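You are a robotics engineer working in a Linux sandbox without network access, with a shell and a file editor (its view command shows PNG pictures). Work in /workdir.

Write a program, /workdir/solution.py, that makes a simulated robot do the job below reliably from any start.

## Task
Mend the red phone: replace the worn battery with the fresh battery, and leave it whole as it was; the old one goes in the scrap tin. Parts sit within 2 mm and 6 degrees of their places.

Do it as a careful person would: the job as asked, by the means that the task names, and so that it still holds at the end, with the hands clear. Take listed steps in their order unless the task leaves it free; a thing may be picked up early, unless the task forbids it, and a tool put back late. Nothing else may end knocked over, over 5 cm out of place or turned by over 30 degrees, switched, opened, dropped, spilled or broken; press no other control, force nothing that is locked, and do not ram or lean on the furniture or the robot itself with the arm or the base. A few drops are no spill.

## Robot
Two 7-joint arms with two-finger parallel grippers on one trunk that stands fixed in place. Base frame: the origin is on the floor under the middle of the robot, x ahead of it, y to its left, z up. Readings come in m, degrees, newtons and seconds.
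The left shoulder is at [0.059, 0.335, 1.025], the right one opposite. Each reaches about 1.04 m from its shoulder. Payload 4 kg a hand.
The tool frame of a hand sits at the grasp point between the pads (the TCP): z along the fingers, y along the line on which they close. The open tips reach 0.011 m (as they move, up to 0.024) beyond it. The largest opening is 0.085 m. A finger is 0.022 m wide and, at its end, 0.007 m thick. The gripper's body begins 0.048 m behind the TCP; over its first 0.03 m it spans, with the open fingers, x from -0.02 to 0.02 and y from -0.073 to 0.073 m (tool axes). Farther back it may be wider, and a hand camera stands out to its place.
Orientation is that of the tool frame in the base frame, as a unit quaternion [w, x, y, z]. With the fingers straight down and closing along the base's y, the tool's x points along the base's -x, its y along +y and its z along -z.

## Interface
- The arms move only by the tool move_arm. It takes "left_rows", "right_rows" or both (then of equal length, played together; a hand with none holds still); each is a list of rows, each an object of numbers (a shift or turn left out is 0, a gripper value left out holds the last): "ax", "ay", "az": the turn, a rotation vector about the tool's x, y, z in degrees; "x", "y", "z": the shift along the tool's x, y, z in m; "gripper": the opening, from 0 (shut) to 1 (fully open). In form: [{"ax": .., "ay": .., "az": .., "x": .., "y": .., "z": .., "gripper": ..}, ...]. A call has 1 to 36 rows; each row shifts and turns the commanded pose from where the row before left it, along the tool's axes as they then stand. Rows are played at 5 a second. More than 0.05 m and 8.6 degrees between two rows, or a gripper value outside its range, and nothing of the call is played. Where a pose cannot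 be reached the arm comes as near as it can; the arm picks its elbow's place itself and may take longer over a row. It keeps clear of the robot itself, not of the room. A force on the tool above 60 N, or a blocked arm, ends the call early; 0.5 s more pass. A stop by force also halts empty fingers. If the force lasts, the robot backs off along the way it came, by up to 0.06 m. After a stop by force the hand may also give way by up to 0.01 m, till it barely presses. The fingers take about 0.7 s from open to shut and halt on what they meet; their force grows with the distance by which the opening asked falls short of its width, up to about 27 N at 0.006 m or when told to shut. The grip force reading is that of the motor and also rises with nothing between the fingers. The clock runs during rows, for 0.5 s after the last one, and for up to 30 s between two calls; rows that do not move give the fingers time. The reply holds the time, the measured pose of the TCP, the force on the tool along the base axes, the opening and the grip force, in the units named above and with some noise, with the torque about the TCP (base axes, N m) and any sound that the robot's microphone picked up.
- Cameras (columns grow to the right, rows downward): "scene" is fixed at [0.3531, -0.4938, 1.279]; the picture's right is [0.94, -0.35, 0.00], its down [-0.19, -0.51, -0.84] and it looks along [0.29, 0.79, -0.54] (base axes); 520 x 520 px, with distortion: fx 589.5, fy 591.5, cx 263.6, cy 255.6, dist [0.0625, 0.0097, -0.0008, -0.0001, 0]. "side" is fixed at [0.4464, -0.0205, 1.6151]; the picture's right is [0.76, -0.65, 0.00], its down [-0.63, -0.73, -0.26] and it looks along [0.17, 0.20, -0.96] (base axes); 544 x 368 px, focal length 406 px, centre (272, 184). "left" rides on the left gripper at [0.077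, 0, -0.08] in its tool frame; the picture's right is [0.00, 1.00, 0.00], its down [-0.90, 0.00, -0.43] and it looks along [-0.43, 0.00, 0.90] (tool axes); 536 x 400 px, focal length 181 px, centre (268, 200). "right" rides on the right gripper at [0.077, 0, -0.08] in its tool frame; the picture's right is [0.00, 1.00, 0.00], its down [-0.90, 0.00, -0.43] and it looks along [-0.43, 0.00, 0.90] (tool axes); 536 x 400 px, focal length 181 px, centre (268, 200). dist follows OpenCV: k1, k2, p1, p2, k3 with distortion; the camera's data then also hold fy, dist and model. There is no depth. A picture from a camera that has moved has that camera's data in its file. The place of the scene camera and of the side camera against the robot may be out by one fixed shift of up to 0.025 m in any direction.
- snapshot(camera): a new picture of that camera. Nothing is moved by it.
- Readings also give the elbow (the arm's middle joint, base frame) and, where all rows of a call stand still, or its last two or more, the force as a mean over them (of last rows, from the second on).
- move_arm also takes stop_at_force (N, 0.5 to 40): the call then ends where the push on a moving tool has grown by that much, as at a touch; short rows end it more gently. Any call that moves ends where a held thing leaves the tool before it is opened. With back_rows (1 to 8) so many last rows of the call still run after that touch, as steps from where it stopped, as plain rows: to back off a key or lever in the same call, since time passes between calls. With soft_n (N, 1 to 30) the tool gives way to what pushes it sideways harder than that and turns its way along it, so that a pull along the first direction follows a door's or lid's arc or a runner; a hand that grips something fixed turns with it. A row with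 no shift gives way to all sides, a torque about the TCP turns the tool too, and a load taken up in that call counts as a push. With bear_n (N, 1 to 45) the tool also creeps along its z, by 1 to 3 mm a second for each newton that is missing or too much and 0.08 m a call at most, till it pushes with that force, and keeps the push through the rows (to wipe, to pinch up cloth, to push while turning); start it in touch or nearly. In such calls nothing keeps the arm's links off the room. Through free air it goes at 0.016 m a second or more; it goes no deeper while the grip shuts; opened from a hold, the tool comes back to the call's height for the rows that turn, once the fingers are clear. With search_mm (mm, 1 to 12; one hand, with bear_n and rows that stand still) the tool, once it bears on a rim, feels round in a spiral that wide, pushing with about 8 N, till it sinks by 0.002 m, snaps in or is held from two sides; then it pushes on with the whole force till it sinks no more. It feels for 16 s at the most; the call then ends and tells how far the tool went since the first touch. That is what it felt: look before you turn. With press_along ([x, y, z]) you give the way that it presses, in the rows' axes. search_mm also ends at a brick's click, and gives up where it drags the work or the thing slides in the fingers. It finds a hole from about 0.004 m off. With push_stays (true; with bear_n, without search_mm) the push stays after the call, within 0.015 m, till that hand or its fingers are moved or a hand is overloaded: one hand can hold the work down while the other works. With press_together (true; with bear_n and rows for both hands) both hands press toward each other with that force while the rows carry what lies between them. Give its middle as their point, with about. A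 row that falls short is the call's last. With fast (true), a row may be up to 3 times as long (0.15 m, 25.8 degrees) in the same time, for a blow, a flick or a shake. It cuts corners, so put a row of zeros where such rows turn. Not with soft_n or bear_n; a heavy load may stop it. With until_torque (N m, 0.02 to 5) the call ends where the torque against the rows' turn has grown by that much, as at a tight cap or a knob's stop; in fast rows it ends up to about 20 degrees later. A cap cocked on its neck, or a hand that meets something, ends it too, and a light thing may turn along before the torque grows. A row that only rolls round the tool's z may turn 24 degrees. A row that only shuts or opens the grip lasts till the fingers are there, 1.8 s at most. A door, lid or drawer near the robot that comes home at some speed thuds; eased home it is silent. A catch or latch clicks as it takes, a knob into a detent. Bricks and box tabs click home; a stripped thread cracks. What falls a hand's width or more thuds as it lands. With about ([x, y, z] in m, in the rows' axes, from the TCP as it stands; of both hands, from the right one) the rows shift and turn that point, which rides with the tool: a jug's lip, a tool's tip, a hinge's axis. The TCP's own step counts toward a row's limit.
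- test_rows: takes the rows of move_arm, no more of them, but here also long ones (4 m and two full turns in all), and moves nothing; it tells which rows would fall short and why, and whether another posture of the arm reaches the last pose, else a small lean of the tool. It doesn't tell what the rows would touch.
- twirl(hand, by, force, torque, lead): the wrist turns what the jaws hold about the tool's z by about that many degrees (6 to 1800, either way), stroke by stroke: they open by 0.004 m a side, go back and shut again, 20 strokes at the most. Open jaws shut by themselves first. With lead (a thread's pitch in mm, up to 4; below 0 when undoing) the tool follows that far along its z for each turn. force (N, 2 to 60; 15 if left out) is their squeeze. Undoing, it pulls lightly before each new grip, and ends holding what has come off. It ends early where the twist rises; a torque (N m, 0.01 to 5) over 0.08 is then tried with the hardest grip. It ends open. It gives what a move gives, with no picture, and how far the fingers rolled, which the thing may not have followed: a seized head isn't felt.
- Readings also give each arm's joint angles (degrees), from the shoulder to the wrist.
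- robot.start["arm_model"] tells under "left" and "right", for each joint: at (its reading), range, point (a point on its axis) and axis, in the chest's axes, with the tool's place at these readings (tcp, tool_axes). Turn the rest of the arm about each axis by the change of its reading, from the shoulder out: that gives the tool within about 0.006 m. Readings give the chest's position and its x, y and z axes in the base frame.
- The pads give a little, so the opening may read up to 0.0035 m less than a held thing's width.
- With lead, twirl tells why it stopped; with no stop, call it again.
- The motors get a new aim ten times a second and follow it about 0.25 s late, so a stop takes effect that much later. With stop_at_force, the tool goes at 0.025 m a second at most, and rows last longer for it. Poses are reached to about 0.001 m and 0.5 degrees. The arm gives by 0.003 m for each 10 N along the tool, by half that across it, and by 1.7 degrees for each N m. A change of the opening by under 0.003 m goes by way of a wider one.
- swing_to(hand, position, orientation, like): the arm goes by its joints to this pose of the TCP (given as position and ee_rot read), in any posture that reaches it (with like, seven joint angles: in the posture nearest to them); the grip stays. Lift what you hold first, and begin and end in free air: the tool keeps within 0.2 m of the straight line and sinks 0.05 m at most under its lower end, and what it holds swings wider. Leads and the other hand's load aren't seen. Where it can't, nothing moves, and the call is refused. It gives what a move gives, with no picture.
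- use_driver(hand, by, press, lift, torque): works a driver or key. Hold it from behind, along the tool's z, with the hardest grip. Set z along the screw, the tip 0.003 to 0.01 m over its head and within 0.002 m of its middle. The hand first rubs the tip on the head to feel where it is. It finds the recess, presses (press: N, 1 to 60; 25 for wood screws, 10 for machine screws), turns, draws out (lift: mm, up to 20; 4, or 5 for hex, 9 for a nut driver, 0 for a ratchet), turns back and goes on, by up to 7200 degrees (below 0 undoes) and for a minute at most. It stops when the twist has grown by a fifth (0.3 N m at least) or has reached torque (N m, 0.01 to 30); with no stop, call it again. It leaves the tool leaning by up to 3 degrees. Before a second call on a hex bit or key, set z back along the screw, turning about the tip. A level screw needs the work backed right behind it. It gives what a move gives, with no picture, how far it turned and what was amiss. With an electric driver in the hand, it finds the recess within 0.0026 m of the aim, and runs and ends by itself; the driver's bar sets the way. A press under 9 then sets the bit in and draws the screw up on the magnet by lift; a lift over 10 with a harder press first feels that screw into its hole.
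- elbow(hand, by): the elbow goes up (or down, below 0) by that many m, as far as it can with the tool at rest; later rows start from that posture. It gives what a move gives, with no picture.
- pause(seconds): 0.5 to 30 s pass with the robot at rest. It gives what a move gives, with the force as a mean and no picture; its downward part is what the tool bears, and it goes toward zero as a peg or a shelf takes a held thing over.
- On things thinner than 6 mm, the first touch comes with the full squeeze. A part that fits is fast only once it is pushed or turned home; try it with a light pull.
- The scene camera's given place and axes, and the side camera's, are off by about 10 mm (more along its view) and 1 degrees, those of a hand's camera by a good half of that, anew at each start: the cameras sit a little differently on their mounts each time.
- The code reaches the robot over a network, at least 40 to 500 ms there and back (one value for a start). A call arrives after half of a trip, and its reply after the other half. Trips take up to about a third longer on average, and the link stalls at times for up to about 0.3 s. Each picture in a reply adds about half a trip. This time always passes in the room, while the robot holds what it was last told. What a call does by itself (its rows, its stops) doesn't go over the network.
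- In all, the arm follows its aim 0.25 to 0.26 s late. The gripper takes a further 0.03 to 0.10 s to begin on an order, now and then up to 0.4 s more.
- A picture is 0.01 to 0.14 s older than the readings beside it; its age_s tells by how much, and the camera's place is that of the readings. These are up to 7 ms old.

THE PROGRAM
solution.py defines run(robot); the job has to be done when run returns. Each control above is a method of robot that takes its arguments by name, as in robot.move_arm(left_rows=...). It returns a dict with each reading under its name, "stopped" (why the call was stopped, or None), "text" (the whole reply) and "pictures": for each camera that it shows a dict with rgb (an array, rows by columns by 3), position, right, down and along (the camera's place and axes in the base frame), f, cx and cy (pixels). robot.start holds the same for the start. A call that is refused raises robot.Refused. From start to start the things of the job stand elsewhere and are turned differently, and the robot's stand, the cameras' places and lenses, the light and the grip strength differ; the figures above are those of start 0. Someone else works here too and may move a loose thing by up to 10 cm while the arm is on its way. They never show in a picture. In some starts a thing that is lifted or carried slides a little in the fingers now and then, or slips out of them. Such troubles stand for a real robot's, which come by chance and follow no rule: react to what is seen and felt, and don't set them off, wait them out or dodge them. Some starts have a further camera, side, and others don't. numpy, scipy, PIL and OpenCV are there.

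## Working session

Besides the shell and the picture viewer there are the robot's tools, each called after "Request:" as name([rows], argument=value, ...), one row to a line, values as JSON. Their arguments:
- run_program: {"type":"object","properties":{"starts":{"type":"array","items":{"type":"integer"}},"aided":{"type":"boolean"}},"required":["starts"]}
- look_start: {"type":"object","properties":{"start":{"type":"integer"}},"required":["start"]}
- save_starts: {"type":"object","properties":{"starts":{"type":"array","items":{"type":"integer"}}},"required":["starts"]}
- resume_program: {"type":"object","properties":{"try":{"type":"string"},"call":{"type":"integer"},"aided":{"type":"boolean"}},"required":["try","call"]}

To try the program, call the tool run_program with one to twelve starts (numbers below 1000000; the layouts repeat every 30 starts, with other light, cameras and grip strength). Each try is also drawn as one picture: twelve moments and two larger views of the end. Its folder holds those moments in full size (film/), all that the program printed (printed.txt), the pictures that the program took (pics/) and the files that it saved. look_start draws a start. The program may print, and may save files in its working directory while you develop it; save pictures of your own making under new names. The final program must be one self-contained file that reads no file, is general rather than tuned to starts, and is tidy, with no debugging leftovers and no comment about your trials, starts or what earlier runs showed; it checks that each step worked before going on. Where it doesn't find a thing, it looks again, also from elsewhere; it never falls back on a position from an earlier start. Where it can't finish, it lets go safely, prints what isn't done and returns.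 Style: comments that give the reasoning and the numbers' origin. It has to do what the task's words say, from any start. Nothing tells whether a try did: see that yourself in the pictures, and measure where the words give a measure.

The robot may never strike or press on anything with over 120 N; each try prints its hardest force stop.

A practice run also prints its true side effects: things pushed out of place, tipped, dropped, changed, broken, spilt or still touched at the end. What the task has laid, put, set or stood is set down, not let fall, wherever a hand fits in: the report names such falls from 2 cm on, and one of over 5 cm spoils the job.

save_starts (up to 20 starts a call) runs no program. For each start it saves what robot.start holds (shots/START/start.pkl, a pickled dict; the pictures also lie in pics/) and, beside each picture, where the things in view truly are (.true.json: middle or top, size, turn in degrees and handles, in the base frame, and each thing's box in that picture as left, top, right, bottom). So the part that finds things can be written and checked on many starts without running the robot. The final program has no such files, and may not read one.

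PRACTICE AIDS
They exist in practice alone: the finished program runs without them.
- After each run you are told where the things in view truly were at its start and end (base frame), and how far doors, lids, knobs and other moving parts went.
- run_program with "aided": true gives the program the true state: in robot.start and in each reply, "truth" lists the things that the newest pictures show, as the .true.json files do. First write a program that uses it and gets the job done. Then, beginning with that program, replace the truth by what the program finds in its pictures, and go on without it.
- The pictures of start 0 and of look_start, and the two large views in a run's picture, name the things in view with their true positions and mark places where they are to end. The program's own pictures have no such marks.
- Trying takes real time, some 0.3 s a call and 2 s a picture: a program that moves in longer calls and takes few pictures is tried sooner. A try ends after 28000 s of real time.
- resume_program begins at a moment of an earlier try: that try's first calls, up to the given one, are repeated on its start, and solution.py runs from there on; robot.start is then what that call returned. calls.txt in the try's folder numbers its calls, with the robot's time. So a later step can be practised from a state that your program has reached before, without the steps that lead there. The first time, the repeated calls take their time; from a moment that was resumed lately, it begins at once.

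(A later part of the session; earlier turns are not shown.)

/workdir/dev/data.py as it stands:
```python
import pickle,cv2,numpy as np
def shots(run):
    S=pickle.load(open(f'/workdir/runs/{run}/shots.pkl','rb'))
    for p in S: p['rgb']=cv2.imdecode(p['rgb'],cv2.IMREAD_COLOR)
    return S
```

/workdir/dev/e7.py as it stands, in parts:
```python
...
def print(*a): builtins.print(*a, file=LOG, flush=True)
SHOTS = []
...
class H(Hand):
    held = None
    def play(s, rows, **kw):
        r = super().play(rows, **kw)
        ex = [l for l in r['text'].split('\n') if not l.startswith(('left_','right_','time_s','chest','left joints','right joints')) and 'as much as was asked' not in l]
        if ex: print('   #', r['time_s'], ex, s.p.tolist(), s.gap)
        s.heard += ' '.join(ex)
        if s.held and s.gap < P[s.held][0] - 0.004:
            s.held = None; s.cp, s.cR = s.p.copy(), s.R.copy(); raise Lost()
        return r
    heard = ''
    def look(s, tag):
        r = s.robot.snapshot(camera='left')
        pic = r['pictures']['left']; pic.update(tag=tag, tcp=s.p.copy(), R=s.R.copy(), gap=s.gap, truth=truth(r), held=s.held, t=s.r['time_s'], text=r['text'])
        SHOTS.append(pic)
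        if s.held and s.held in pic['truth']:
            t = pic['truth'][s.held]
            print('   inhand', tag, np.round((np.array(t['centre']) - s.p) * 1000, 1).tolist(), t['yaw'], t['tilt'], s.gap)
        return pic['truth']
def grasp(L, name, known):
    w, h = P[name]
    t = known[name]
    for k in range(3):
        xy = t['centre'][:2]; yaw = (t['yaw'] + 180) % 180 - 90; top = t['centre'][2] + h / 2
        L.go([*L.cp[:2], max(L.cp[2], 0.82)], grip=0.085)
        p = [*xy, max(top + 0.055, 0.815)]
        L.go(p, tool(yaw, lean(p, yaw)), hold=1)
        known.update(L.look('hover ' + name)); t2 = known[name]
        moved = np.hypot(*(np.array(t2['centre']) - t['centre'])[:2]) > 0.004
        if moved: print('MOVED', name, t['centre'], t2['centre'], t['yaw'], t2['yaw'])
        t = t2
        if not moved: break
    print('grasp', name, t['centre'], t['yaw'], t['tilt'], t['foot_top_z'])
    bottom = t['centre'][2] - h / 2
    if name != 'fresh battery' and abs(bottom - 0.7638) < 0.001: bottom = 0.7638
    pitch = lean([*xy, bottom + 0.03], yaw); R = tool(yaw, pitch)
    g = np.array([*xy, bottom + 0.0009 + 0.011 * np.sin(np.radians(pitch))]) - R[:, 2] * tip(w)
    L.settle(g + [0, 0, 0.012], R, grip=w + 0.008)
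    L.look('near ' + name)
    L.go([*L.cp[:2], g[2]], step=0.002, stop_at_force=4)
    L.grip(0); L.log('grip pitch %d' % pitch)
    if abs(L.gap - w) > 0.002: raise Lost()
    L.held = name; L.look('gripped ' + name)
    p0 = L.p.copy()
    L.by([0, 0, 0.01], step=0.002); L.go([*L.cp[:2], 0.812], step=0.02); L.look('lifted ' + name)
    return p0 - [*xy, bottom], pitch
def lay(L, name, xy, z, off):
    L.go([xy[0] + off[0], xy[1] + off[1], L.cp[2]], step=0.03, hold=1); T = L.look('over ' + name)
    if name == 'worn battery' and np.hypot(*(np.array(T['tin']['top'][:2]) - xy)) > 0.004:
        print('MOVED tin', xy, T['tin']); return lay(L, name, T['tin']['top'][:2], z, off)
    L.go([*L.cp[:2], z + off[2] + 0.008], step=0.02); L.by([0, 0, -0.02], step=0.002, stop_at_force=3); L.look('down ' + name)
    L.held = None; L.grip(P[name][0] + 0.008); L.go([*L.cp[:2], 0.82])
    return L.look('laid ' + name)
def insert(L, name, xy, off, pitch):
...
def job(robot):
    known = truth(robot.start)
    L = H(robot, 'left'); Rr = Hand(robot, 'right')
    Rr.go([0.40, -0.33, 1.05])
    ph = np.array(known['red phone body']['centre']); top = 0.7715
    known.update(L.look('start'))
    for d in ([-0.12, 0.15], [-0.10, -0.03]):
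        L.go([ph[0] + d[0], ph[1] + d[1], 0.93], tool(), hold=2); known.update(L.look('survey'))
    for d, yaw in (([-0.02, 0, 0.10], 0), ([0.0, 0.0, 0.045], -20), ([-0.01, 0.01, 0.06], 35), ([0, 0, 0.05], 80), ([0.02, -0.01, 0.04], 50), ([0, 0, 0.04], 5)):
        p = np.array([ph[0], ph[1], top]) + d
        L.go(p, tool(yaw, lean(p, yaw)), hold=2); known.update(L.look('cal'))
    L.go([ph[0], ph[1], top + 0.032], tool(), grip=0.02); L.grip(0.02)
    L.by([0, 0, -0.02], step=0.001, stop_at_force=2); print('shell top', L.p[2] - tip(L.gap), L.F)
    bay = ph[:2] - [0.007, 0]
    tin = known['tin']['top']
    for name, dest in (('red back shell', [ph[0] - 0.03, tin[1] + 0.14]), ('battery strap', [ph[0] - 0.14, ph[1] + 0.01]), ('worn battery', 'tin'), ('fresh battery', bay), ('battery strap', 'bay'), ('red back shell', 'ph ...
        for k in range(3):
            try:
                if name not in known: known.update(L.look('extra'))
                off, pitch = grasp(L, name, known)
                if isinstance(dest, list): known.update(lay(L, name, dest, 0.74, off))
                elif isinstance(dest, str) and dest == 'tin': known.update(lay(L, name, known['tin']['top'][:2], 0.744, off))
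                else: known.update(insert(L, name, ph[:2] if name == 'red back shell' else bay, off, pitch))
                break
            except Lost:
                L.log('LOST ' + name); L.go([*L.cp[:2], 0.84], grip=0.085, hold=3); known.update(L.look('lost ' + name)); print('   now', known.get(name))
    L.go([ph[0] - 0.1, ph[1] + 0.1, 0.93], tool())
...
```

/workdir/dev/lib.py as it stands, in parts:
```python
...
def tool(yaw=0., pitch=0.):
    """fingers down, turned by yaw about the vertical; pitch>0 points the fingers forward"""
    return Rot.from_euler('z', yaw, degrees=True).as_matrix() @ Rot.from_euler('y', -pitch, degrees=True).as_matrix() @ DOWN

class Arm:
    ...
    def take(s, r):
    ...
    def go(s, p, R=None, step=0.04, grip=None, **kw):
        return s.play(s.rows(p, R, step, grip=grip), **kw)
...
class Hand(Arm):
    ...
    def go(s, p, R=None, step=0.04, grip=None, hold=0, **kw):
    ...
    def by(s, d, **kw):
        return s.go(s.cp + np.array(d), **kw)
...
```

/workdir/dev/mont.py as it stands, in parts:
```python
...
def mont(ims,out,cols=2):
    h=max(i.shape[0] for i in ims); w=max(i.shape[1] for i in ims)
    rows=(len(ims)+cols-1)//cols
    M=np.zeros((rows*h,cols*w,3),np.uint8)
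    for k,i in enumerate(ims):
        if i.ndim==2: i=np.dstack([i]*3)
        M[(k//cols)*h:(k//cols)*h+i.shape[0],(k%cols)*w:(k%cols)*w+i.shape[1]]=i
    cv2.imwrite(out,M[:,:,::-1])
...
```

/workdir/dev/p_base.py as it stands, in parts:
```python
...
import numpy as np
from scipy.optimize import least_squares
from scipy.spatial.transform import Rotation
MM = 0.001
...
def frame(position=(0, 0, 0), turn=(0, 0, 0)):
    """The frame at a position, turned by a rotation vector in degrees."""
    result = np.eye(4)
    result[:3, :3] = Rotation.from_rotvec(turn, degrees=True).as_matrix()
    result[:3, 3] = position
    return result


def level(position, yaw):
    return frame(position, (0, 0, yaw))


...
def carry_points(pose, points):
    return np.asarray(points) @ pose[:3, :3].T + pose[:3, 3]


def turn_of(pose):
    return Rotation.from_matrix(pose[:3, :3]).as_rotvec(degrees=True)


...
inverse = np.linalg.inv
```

View /tmp/a.png

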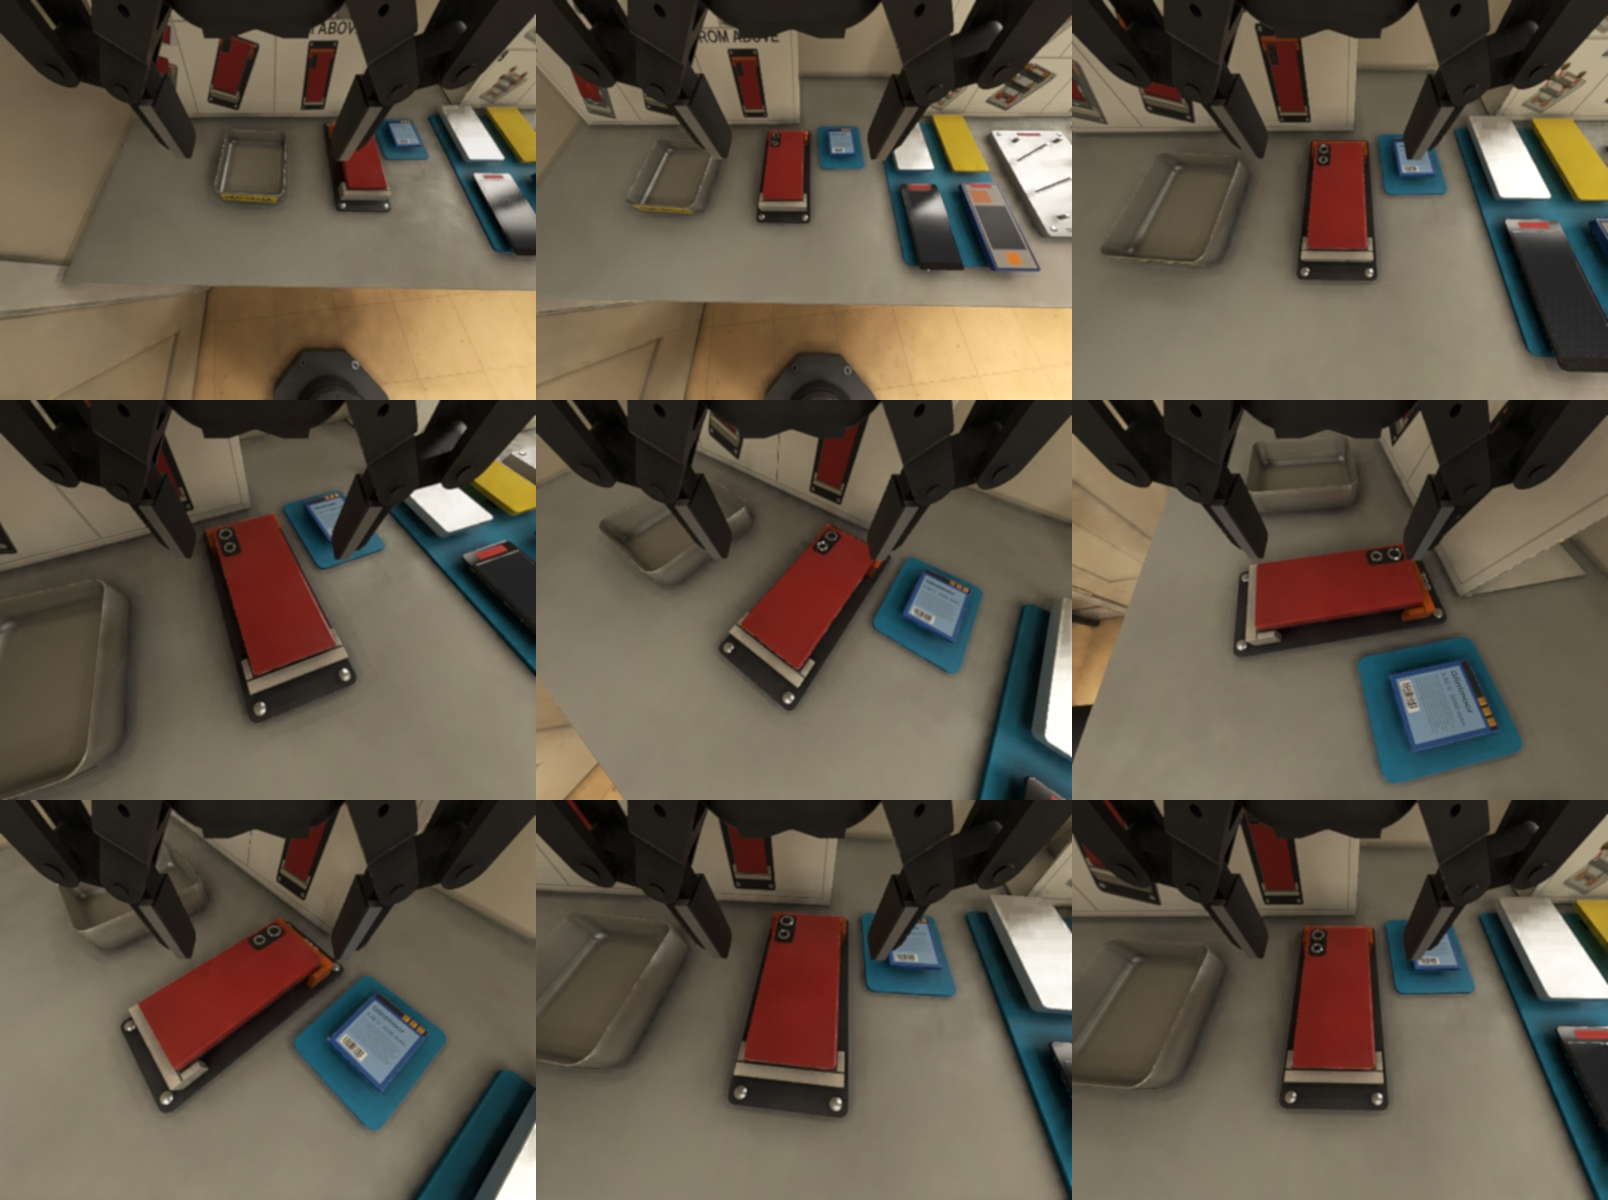

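```bash
cd /workdir; cat > dev/p_view.py <<'E'


# ---------------------------------------------------------------------------------------------
# Seeing
# ---------------------------------------------------------------------------------------------

def tip_reach(gap):
    """How far the tips stand beyond the TCP: they swing on 57.5 mm links, 11 mm open, 24 mm shut."""
    return 11 * MM - 44 * MM + np.sqrt((57.5 * MM) ** 2 - (37 * MM - (85 * MM - gap) / 2) ** 2)


class Camera:
    """The hand camera: where it is said to sit on the tool, and how far off that is."""

    def __init__(self, picture, tool):
        self.mount = inverse(tool) @ self.stated_pose(picture)
        self.error = np.eye(4)

    @staticmethod
    def stated_pose(picture):
        pose = frame(picture["position"])
        axes = np.array([picture["right"], picture["down"], picture["along"]]).T
        pose[:3, :3] = Rotation.from_matrix(axes).as_matrix()
        return pose


class View:
    """One picture of the hand camera, with the tool's pose and the opening at that moment."""

    def __init__(self, camera, picture, gap):
        self.camera, self.gap = camera, gap
        self.rgb = np.asarray(picture["rgb"], np.float32)
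        self.focal, self.centre = picture["f"], np.array([picture["cx"], picture["cy"]]) - 0.5
        self.stated = Camera.stated_pose(picture)
        self.tool = self.stated @ inverse(camera.mount)

    @property
    def eye(self):
        return self.stated @ self.camera.error

    def pixels(self, points):
        seen = carry_points(inverse(self.eye), points)
        return self.focal * seen[..., :2] / np.maximum(seen[..., 2:], 1e-6) + self.centre

    def shows(self, points):
        """Which points lie within the picture and not behind the gripper."""
        at = self.pixels(points)
        free = np.all((at > 3) & (at < np.array(self.rgb.shape[1::-1]) - 4), axis=-1)
        eye = (inverse(self.tool) @ self.eye)[:3, 3]
        ray = carry_points(inverse(self.tool), points) - eye
        # Follow each ray through the slab that the fingers (22 mm wide) and the body fill.
        for x in (-20 * MM, -11 * MM, -4 * MM, 4 * MM, 11 * MM):
            share = (-x - eye[0]) / np.minimum(ray[..., 0], -1e-9)
            y, z = np.abs(eye[1] + share * ray[..., 1]), eye[2] + share * ray[..., 2]
            finger = (y > self.gap / 2 - 2 * MM) & (y < self.gap / 2 + 22 * MM)
            finger &= (z < tip_reach(self.gap) + 2 * MM) & (abs(x) < 12 * MM)
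            linkage = (y > self.gap / 2 - 6 * MM) & (y < 80 * MM) & (z < tip_reach(self.gap) - 30 * MM)
            free &= ~((share < 1) & (finger | linkage | (z < -42 * MM)))
        return free

    def sample(self, image, at):
        at = np.asarray(at, np.float32)
        return cv2.remap(image, at[..., 0], at[..., 1], cv2.INTER_CUBIC, borderMode=cv2.BORDER_REPLICATE)

    def plan(self, pose, half_size, cell):
        """The picture laid onto a frame's x-y plane (rows along x): colours, points, what is seen."""
        count = np.round(np.array(half_size) / cell).astype(int)
        x, y = np.meshgrid(*[np.arange(-n, n + 1) * cell for n in count], indexing="ij")
        points = carry_points(pose, np.dstack([x, y, 0 * x]))
        return self.sample(self.rgb, self.pixels(points)), points, self.shows(points)


class Edge:
    """A straight edge on a part, from a to b (mm), with the side higher in `colour` on its left.

    `wall` is the height of a face of the same colour under it: where that face is in view, the
    outline is the face's foot. A `line` is a thin dark stripe instead of a step.
    """

    def __init__(self, a, b, colour, z=0.0, wall=0.0, line=False):
        a, b = np.array([*a, z]) * MM, np.array([*b, z]) * MM
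        length = np.linalg.norm(b - a)
        count = max(2, int(length / (1.5 * MM)))
        self.points = a + np.outer((np.arange(count) + 0.5) / count, b - a)
        self.along = (b - a) / length
        self.outward = np.cross(self.along, [0, 0, 1])
        self.colour, self.wall, self.line = np.array(colour, np.float32), wall * MM, line

    def measure(self, view, pose, reach):
        """Looks `reach` pixels to both sides: gives model points, where they are seen, and normals."""
        points = self.points
        if (carry_points(inverse(pose), view.eye[:3, 3]) - points[0]) @ self.outward > 0:
            points = points - [0, 0, self.wall]
        points = points[view.shows(carry_points(pose, points))]
        if not len(points):
            return points, np.zeros((0, 2)), np.zeros((0, 2)), 0
        at = view.pixels(carry_points(pose, points))
        tangent = view.pixels(carry_points(pose, points + self.along * MM)) - at
        tangent /= np.linalg.norm(tangent, axis=1, keepdims=True)
        normal = tangent[:, ::-1] * [-1, 1]
        steps = np.arange(-reach - 3, reach + 3.01, 0.25)
        across = at[:, None] + steps[:, None] * normal[:, None]
        profile = sum(view.sample(view.rgb, across + side * tangent[:, None]) for side in (-0.8, 0, 0.8))
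        profile = profile @ self.colour / 3
        if self.line:
            response = gaussian_filter1d(profile, 3, order=2, mode="nearest") * 4 ** 2
        else:
            response = -gaussian_filter1d(profile, 2.5, order=1, mode="nearest") * 4
        inner = np.flatnonzero(np.abs(steps) <= reach)
        peak = inner[np.argmax(response[:, inner], axis=1)]
        before, top, after = (response[np.arange(len(peak)), peak + k] for k in (-1, 0, 1))
        good = (top > before) & (top >= after) & (top > max(2.5, 0.35 * np.median(top)))
        offset = steps[peak] + 0.125 * (before - after) / np.minimum(before - 2 * top + after, -1e-6)
        return points[good], (at + offset[:, None] * normal)[good], normal[good], len(points)


def rectangle(x, y, colour, corner=1.5, inside_higher=True, **options):
    """The four edges of a rectangle (mm), leaving its corners out."""
    (x0, x1), (y0, y1), c = x, y, corner
    sides = [((x0 + c, y0), (x1 - c, y0)), ((x1, y0 + c), (x1, y1 - c)),
             ((x1 - c, y1), (x0 + c, y1)), ((x0, y1 - c), (x0, y0 + c))]
    return [Edge(*(side if inside_higher else side[::-1]), colour, **options) for side in sides]


def misfit(sightings, pose):
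    """Pixels between a part's edges at this pose and where they were seen."""
    return np.concatenate([np.sum((view.pixels(carry_points(pose, points)) - at) * normal, axis=1)
                           for view, points, at, normal in sightings])


def sight_edges(edges, views, pose, reach):
    """All sightings of the edges near this pose, and how many points were looked for."""
    sightings, sought = [], 0
    for view in views:
        found = [edge.measure(view, pose, reach) for edge in edges]
        sightings.append((view, *(np.concatenate([f[k] for f in found]) for k in range(3))))
        sought += sum(f[3] for f in found)
    return sightings, sought


def fit_pose(edges, views, guess, spread, reaches=(4, 3, 2, 1.5)):
    """Fits a part's edges to the views. `spread` is how far the guess may be out along and about
    its own axes (mm, degrees). Gives the pose and the share of the edges that were found there."""
    change = np.zeros(6)

    def moved(by):
        return guess @ frame(by[:3] * MM, by[3:])

    for reach in reaches:
        sightings, sought = sight_edges(edges, views, moved(change), reach)
        if sum(len(points) for _, points, _, _ in sightings) < 12:
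            return guess, 0.0

        def cost(by):
            error = misfit(sightings, moved(by))
            # Large errors count less: they are other things' edges. Neighbouring points share
            # their error, so each counts as if it were a whole pixel uncertain.
            return np.r_[error / np.sqrt(1 + (error / (reach / 3)) ** 2) ** 0.75, by / spread]

        change = least_squares(cost, change, method="lm", xtol=1e-4, ftol=1e-4).x
    return moved(change), np.sum(np.abs(misfit(sightings, moved(change))) < 0.7) / sought
E
sed -i 's/^from scipy.optimize import least_squares/from scipy.ndimage import gaussian_filter1d\nfrom scipy.optimize import least_squares/' dev/p_base.py
cat > dev/t_cal.py <<'E'
import sys; sys.path.insert(0,'dev')
from data import *; from mont import mont
exec(open('dev/p_base.py').read()+open('dev/p_view.py').read())
np.set_printoptions(precision=3,suppress=True,linewidth=150)
S=shots('010_start12')
def tf(p):
    T=frame(p['tcp']); T[:3,:3]=p['R']; return T
for p in S[:12]:
    m=inverse(tf(p))@Camera.stated_pose(p); print(p['tag'],m[:3,3]*1000,turn_of(m))
cam=Camera(S[0],tf(S[0]))
V=[View(cam,p,p['gap']) for p in S if p['tag'] in('cal','hover red back shell','near red back shell')]
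RED=(1,-1,0)
def shell(L=65,W=29,z=-0.5,wall=7):
    return rectangle((-L,L),(-W,W),RED,corner=5,z=z,wall=wall)
pose=level((0.678,0.1,0.771),0)
x=np.zeros(9)
def st(x):
    cam.error=frame(x[:3]*MM,x[3:6]); return pose@level((x[6]*MM,x[7]*MM,0),x[8])
for reach in (12,8,4,2,1.5,1.5):
    si,n=sight_edges(shell(),V,st(x),reach)
    x=least_squares(lambda x:misfit(si,st(x)),x,loss='cauchy',f_scale=reach/4).x
    e=misfit(si,st(x)); print(reach,x,len(e),n,np.median(np.abs(e)))
for v in V:
    r=[]
    for E in shell():
        f=E.measure(v,st(x),2); e=misfit([(v,*f[:3])],st(x)) if len(f[0]) else np.zeros(1)
        r.append('%2d/%2d %5.2f+-%.2f %s'%(len(f[0]),f[3],np.median(e),e.std(),'W' if len(f[0]) and f[0][0,2]<-0.002 else ' '))
    print(' | '.join(r))
ims=[V[i].plan(st(x),(0.08,0.045),0.0002)[0][::-1,::-1].clip(0,255).astype(np.uint8) for i in (3,4,7)]
mont(ims,'/tmp/a.png',3)
E
python3 dev/t_cal.py
```

```text
start [ 78.    0.3 -79.4] [-20.006 -20.033  88.382]
survey [ 78.   -0.1 -79.9] [-20.001 -20.034  88.415]
survey [ 77.7   0.3 -80.1] [-20.005 -20.041  88.376]
cal [ 77.9  -0.1 -79.8] [-20.014 -20.033  88.387]
cal [ 77.895  -0.517 -80.082] [-19.893 -20.004  88.342]
cal [ 77.871   0.227 -79.503] [-20.069 -20.004  88.468]
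cal [ 77.253   0.821 -79.879] [-20.046 -20.002  88.422]
cal [ 77.557   0.731 -79.683] [-20.046 -20.089  88.435]
cal [ 77.884  -0.232 -79.863] [-19.984 -19.969  88.353]
hover red back shell [ 77.92    0.271 -79.789] [-19.961 -20.074  88.453]
near red back shell [ 77.76    0.055 -79.745] [-20.031 -20.08   88.347]
gripped red back shell [ 77.96    0.231 -79.845] [-19.998 -20.075  88.454]
12 [-4.736  0.235  4.696  0.766  0.882 -0.594  0.171  0.319  0.101] 1742 1770 0.34313331547625103
8 [-4.653  0.151  4.516  0.771  0.833 -0.578  0.1    0.24   0.068] 1767 1767 0.33619902492871306
4 [-4.825 -0.038  4.171  0.74   0.826 -0.52  -0.087  0.063  0.039] 1706 1767 0.3130638398755702
2 [-5.034 -0.339  4.046  0.643  0.875 -0.554 -0.187 -0.015  0.073] 1617 1766 0.2809053532773441
1.5 [-5.109 -0.47   4.055  0.595  0.902 -0.587 -0.203 -0.012  0.114] 1603 1767 0.2715826293085838
1.5 [-5.113 -0.552  4.057  0.562  0.906 -0.573 -0.205 -0.01   0.107] 1597 1768 0.2660609723287355
70/80 -0.06+-0.21   | 32/32 -1.62+-0.18   | 69/80 -0.63+-0.33   | 32/32  0.48+-0.35 W
69/80 -0.05+-0.32   | 32/32  0.04+-0.33   | 71/80 -0.05+-0.12   | 32/32 -0.44+-0.18 W
76/76 -0.14+-0.26 W | 26/26 -0.37+-0.38   | 80/80  0.23+-0.58   | 32/32 -0.70+-0.15 W
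80/80  0.35+-0.31 W | 12/20  1.94+-0.14   | 79/79  0.44+-0.28   | 32/32 -0.06+-0.10  
78/80  0.08+-0.35 W |  2/32 -2.03+-0.04   | 80/80  0.61+-0.31   | 32/32 -0.03+-0.08  
69/80 -0.29+-0.23   | 32/32  0.20+-0.40   | 69/80 -0.04+-0.24   | 32/32  0.17+-0.21 W
70/80 -0.02+-0.27   | 32/32 -0.91+-0.25   | 70/80 -0.45+-0.28   | 32/32 -0.12+-0.32 W
66/80  0.05+-0.47   | 32/32  0.76+-0.52   | 70/80  0.09+-0.24   | 32/32  0.48+-0.23 W
```

View /tmp/a.png

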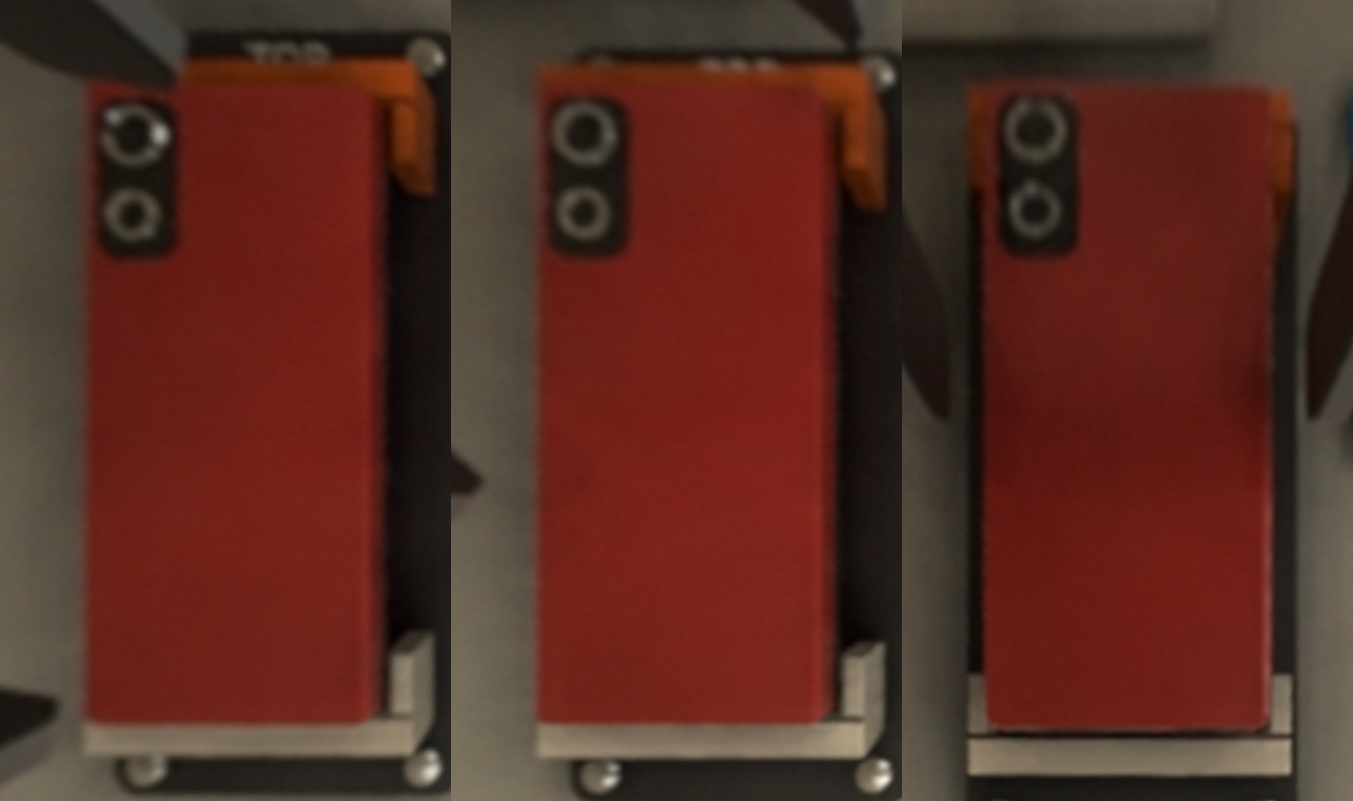

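```bash
cd /workdir; python3 - <<'E'
s=open('dev/e7.py').read()
s=s.replace("""        if ex: print(""","""        s.emax = max(s.emax, r['left_elbow'][1])
        if ex: print(""").replace("    heard = ''\n","    heard = ''; emax = 0\n")
s=s.replace("        SHOTS.append(pic)\n","        SHOTS.append(pic); print('  @', tag, 'elbow', s.r['left_elbow'][1], s.emax, s.r['left_joint angles']); s.emax = 0\n")
s=s.replace("""    for d in ([-0.12, 0.15], [-0.10, -0.03]):""","""    L.take(robot.swing_to(hand='left', position=[0.54, 0.22, 0.98], orientation=[0, 0, 1, 0], like=[14, 35, 0, 75, 0, 70, 165])); L.cp, L.cR = np.array([0.54, 0.22, 0.98]), tool(); L.by([0, 0, 0], hold=1); L.look('swung')
    for d in ([-0.12, 0.06], [-0.10, -0.05]):""")
s=s.replace("(([-0.02, 0, 0.10], 0), ([0.0, 0.0, 0.045], -20), ([-0.01, 0.01, 0.06], 35), ([0, 0, 0.05], 80), ([0.02, -0.01, 0.04], 50), ([0, 0, 0.04], 5))","(([-0.02, 0, 0.10], 0), ([0.0, 0.0, 0.045], 20), ([0, 0.02, 0.05], 90), ([0.01, 0.0, 0.06], 120), ([0.02, -0.01, 0.04], 50), ([0, 0, 0.04], 5))")
s=s.replace("yaw = (t['yaw'] + 180) % 180 - 90;","yaw = (t['yaw'] + 90 + 45) % 180 - 45;")
s=s.replace("""def lay(L, name, xy, z, off):
    L.go([xy[0] + off[0], xy[1] + off[1], L.cp[2]], step=0.03, hold=1)""","""def spot(known, half, yaws):
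    ph = np.array(known['red phone body']['centre'][:2])
    def box(c, size, yaw): return ((c[0] * 1000, c[1] * 1000), (size[0] * 1000, size[1] * 1000), yaw)
    obs = [box(ph, (0.18, 0.08), 0)] + [box(t['centre'], t['size'], t['yaw']) for n, t in known.items() if 'size' in t and 'centre' in t and t['centre'][2] < 0.78]
    best = None
    for yaw in yaws:
        for dx in np.arange(-0.19, 0.06, 0.005):
            for dy in np.arange(-0.15, 0.25, 0.005):
                hx = half[0] if yaw == 0 else half[1]
                if dx - hx < -0.203 or dx + hx > 0.07: continue
                c = np.hypot(dx, dy)
                if best and c >= best[0]: continue
                b = box(ph + [dx, dy], np.array(half) * 2, yaw)
                if all(cv2.rotatedRectangleIntersection(b, o)[0] == 0 for o in obs): best = (c, ph + [dx, dy], yaw)
    print('spot', best)
    return best[1:]
def lay(L, name, xy, z, off, yaw=0, pitch=0):
    L.go([xy[0], xy[1], L.cp[2]], tool(yaw, pitch), step=0.03, hold=1)""")
s=s.replace("return lay(L, name, T['tin']['top'][:2], z, off)","return lay(L, name, T['tin']['top'][:2], z, off, yaw, pitch)")
s=s.replace("known.update(lay(L, name, dest, 0.74, off))","xy, yaw = spot(known, *dest); known.update(lay(L, name, xy, 0.74, off, yaw, pitch))")
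s=s.replace("0.744, off))","0.744, off, (known['tin']['yaw'] + 90 - 5) % 90 + 5, pitch))")
s=s.replace("[ph[0] - 0.03, tin[1] + 0.14]","[(0.072, 0.043), (0, 90)]").replace("[ph[0] - 0.14, ph[1] + 0.01]","[(0.022, 0.045), (0, 90)]")
s=s.replace("if name not in known: known.update(L.look('extra'))","if name not in known: L.go([ph[0], ph[1], 0.83], tool(), hold=2); known.update(L.look('extra'))")
open('dev/e7.py','w').write(s)
E
cat dev/lib.py dev/e7.py > solution.py
```

```text
(no output)
```

Request:
run_program(starts=[12], aided=true)

```text
start 12: the program ran to its end; ended at 200 s after 178 calls; force stops 0; side effects: none; picture: runs/011_start12/film.png
truly, at the start (base frame, m): red phone body middle [0.678, 0.1, 0.765], turned -90.0 degrees; fresh battery middle [0.736, 0.003, 0.754], turned -88.0 degrees; red back shell middle [0.678, 0.1, 0.768], turned -90.0 degrees; tin top [0.662, 0.274, 0.744], turned -93.0 degrees; new screen middle [0.585, -0.114, 0.753], turned -90.0 degrees; blue phone middle [0.585, -0.206, 0.756], turned -90.0 degrees; press parts mat middle [0.662, -0.16, 0.746], turned -90.0 degrees; door lever middle [0.339, 0.572, 1.021], turned to -0.0 degrees (shut 0.0, open 40.0); pressure plate middle [0.739, -0.114, 0.756], turned -90.0 degrees; yellow rubber pad middle [0.739, -0.206, 0.754], turned -90.0 degrees; battery mat middle [0.736, 0.003, 0.746], turned -88.0 degrees; scrap tin middle [0.662, 0.274, 0.755], turned -93.0 degrees; red phone leaflet middle [0.855, 0.291, 0.885], turned -89.0 degrees; screen press leaflet middle [0.882, -0.345, 0.885], turned -90.0 degrees
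truly, at the end (base frame, m): red phone body middle [0.678, 0.1, 0.765], turned -90.0 degrees; fresh battery middle [0.671, 0.1, 0.766], turned -90.0 degrees; red back shell middle [0.678, 0.1, 0.768], turned -90.0 degrees; worn battery middle [0.662, 0.274, 0.746], turned -3.0 degrees; tin top [0.662, 0.274, 0.744], turned -93.0 degrees; scrap tin middle [0.662, 0.274, 0.755], turned -93.0 degrees; red phone leaflet middle [0.855, 0.291, 0.885], turned -89.0 degrees; battery mat middle [0.736, 0.003, 0.746], turned -88.0 degrees; new screen middle [0.585, -0.114, 0.753], turned -90.0 degrees; blue phone middle [0.585, -0.206, 0.756], turned -90.0 degrees; pressure plate middle [0.739, -0.114, 0.756], turned -90.0 degrees; press parts mat middle [0.662, -0.16, 0.746], turned -90.0 degrees
truly, parts that move: door lever turns from 0 (shut) to 40 (open) degrees: -0 at the start, -0 to -0 on the way, -0 at the end
```

```bash
cd /workdir; for R in $(ls -d runs/* | tail -1); do echo == $R; cat $R/log.txt | grep -v -e "@ near" -e "@ gripped" -e "@ lifted" -e "@ down" -e "@ laid" -e "@ in" -e "@ align"| sed 's/ \+/ /g; s/gf=[0-9.]*//; s/ T=.*gap/ gap/; s/red back //; s/battery //' | cut -c1-130; done
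```

```text
== runs/011_start12
 @ start elbow 0.4163 0 [-30.9, 22.7, -56.7, 84.4, 19.0, 83.0, 154.0]
 @ swung elbow 0.3013 0.3013 [9.5, 28.1, -5.1, 81.8, 2.5, 70.2, 165.1]
 @ survey elbow 0.2709 0.2709 [15.2, 35.2, -5.8, 79.4, 3.6, 65.7, 158.4]
 @ survey elbow 0.2092 0.2092 [25.9, 43.7, -4.9, 63.4, 3.5, 73.2, 149.4]
 @ cal elbow 0.2263 0.2263 [18.7, 54.5, -5.2, 52.4, 4.4, 73.4, 156.9]
 @ cal elbow 0.2126 0.2126 [19.8, 60.3, -1.3, 50.1, 1.3, 69.7, 139.2]
 @ cal elbow 0.1839 0.1839 [24.3, 59.0, 15.0, 52.2, -13.7, 70.4, 78.2]
 @ cal elbow 0.1685 0.1685 [26.7, 61.4, 20.4, 45.9, -18.5, 75.0, 48.3]
 @ cal elbow 0.1911 0.1911 [22.8, 64.1, 7.5, 42.0, -7.0, 74.0, 112.5]
 @ cal elbow 0.2129 0.2129 [19.4, 60.3, -2.4, 50.6, 2.2, 68.9, 153.4]
shell top 0.7705863881787233 [-0.1 -0.2 -0.1]
 @ hover shell elbow 0.2181 0.2181 [19.3, 59.4, -2.6, 49.7, 2.2, 70.7, 158.6]
grasp shell [0.678, 0.1, 0.768] -90.0 0 [0.764, 0.771]
grip pitch 0 t=45.6 p=[0.679, 0.1001, 0.7841] e=[-0.0, -0.1, -0.2] F=[-1.0, 0.0, 0.3] gap=0.0579  []
 inhand gripped shell [-1.0, -0.1, -16.1] -90.0 0 0.0579
 # 47.8 ['heard: pop'] [0.6776, 0.0997, 0.7942] 0.0579
 inhand lifted shell [-0.8, -0.2, -16.0] -90.0 0 0.0579
spot (np.float64(0.11011357772772609), array([0.608, 0.015]), 0)
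 @ over shell elbow 0.1688 0.1688 [28.7, 56.2, -2.1, 59.9, 1.8, 63.7, 149.2]
 inhand over shell [-1.0, -0.2, -16.7] -90.0 0 0.0579
 inhand down shell [-0.9, 0.4, -16.4] -90.0 0 0.0579
 @ hover strap elbow 0.2204 0.2204 [18.6, 58.8, -4.6, 51.7, 4.0, 69.6, 157.6]
grasp strap [0.671, 0.1, 0.767] -90.0 0 [0.764, 0.769]
grip pitch 0 t=67.8 p=[0.6699, 0.0999, 0.7858] e=[0.1, 0.1, 0.2] F=[-1.1, 1.3, 0.3] gap=0.0529  []
 inhand gripped strap [1.1, 0.1, -18.8] -90.0 0 0.0529
 # 70.1 ['heard: pop'] [0.6697, 0.0992, 0.7961] 0.0529
 inhand lifted strap [1.5, -0.2, -19.5] -90.0 0 0.0529
spot (np.float64(0.0650000000000002), array([0.678, 0.165]), 90)
 @ over strap elbow 0.2084 0.2084 [21.2, 57.5, 15.3, 57.9, -14.0, 66.2, 82.9]
 inhand over strap [-0.1, 1.1, -18.7] 0.0 0 0.0529
 inhand down strap [0.1, 1.3, -19.1] 0.0 0 0.0529
 @ hover worn elbow 0.2183 0.2183 [18.8, 58.7, -4.5, 52.4, 4.1, 69.0, 157.5]
grasp worn [0.671, 0.1, 0.766] -90.0 0 [0.764, 0.768]
grip pitch 0 t=94.1 p=[0.6707, 0.1, 0.7861] e=[0.0, 0.0, -0.2] F=[-0.4, -0.1, -0.1] gap=0.0451  []
 inhand gripped worn [0.3, 0.0, -20.1] -90.0 0 0.0451
 # 96.3 ['heard: pop'] [0.6703, 0.1003, 0.7965] 0.0451
 inhand lifted worn [0.6, -0.2, -20.1] -90.0 0 0.0451
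 @ over worn elbow 0.2637 0.2637 [12.3, 52.8, 14.9, 68.5, -13.7, 60.3, 96.7]
 inhand over worn [0.1, -0.1, -20.6] -3.0 0 0.0451
 inhand down worn [0.1, -0.1, -20.4] -3.0 0 0.0451
 @ hover fresh elbow 0.1511 0.261 [27.7, 70.7, 0.6, 27.1, 4.2, 74.5, 149.6]
grasp fresh [0.736, 0.003, 0.754] -88.0 0 [0.752, 0.757]
grip pitch 8 t=122.2 p=[0.7321, 0.0026, 0.7768] e=[2.1, -7.9, 0.4] F=[1.1, -1.0, 0.4] gap=0.0452  []
 inhand gripped fresh [3.9, 0.4, -22.8] -88.0 1 0.0452
 inhand lifted fresh [3.7, 0.4, -22.3] -88.0 1 0.0452
 inhand align fresh [3.5, -0.1, -22.8] -90.0 1 0.0452
 # 136.9 ['heard: snap'] [0.6675, 0.1001, 0.7882] 0.0452
touch t=136.9 p=[0.6675, 0.1001, 0.7882] e=[-0.1, -7.9, 0.3] F=[1.7, -1.0, -1.6] gap=0.0452  ['heard: snap', 'stopped in row 9 ']
 inhand in fresh [3.5, -0.1, -22.2] -90.0 0 0.0452
 @ hover strap elbow 0.2015 0.2142 [22.3, 57.5, 18.3, 57.9, -16.8, 66.9, 84.6]
grasp strap [0.678, 0.166, 0.743] 0.0 0 [0.74, 0.746]
grip pitch 0 t=150.7 p=[0.6778, 0.1662, 0.7627] e=[89.8, 0.0, -0.0] F=[-0.4, 0.6, 0.4] gap=0.0529  []
 inhand gripped strap [0.2, -0.2, -19.7] 0.0 0 0.0529
 inhand lifted strap [0.0, 0.0, -19.9] 0.0 0 0.0529
 inhand align strap [0.0, -0.1, -19.8] -90.0 0 0.0529
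 # 166.8 ['heard: snap'] [0.671, 0.1001, 0.7862] 0.0529
touch t=166.8 p=[0.671, 0.1001, 0.7862] e=[-0.1, 0.0, -0.0] F=[0.4, 0.2, -0.5] gap=0.0529  ['heard: snap', 'stopped in row 8 ']
 inhand in strap [0.0, -0.1, -19.2] -90.0 0 0.0529
 @ hover shell elbow 0.1658 0.2149 [28.5, 55.7, -3.1, 60.0, 2.9, 64.4, 148.7]
grasp shell [0.607, 0.015, 0.744] -90.0 0 [0.74, 0.748]
grip pitch 0 t=182.3 p=[0.6064, 0.0146, 0.7606] e=[-0.1, 0.0, -0.0] F=[-0.1, 0.1, 0.4] gap=0.0581  []
 inhand gripped shell [0.6, 0.4, -16.6] -90.0 0 0.0581
 inhand lifted shell [0.5, -0.9, -16.6] -90.0 0 0.0581
 inhand align shell [-0.1, 0.1, -17.1] -90.0 0 0.0581
 # 195.1 ['heard: snap'] [0.6779, 0.1001, 0.7843] 0.0581
touch t=195.1 p=[0.6779, 0.1001, 0.7843] e=[-0.1, 0.0, -0.0] F=[0.7, -0.5, -1.6] gap=0.0581  ['heard: snap', 'stopped in row 9 ']
 inhand in shell [0.1, -0.1, -16.3] -90.0 0 0.0581
```

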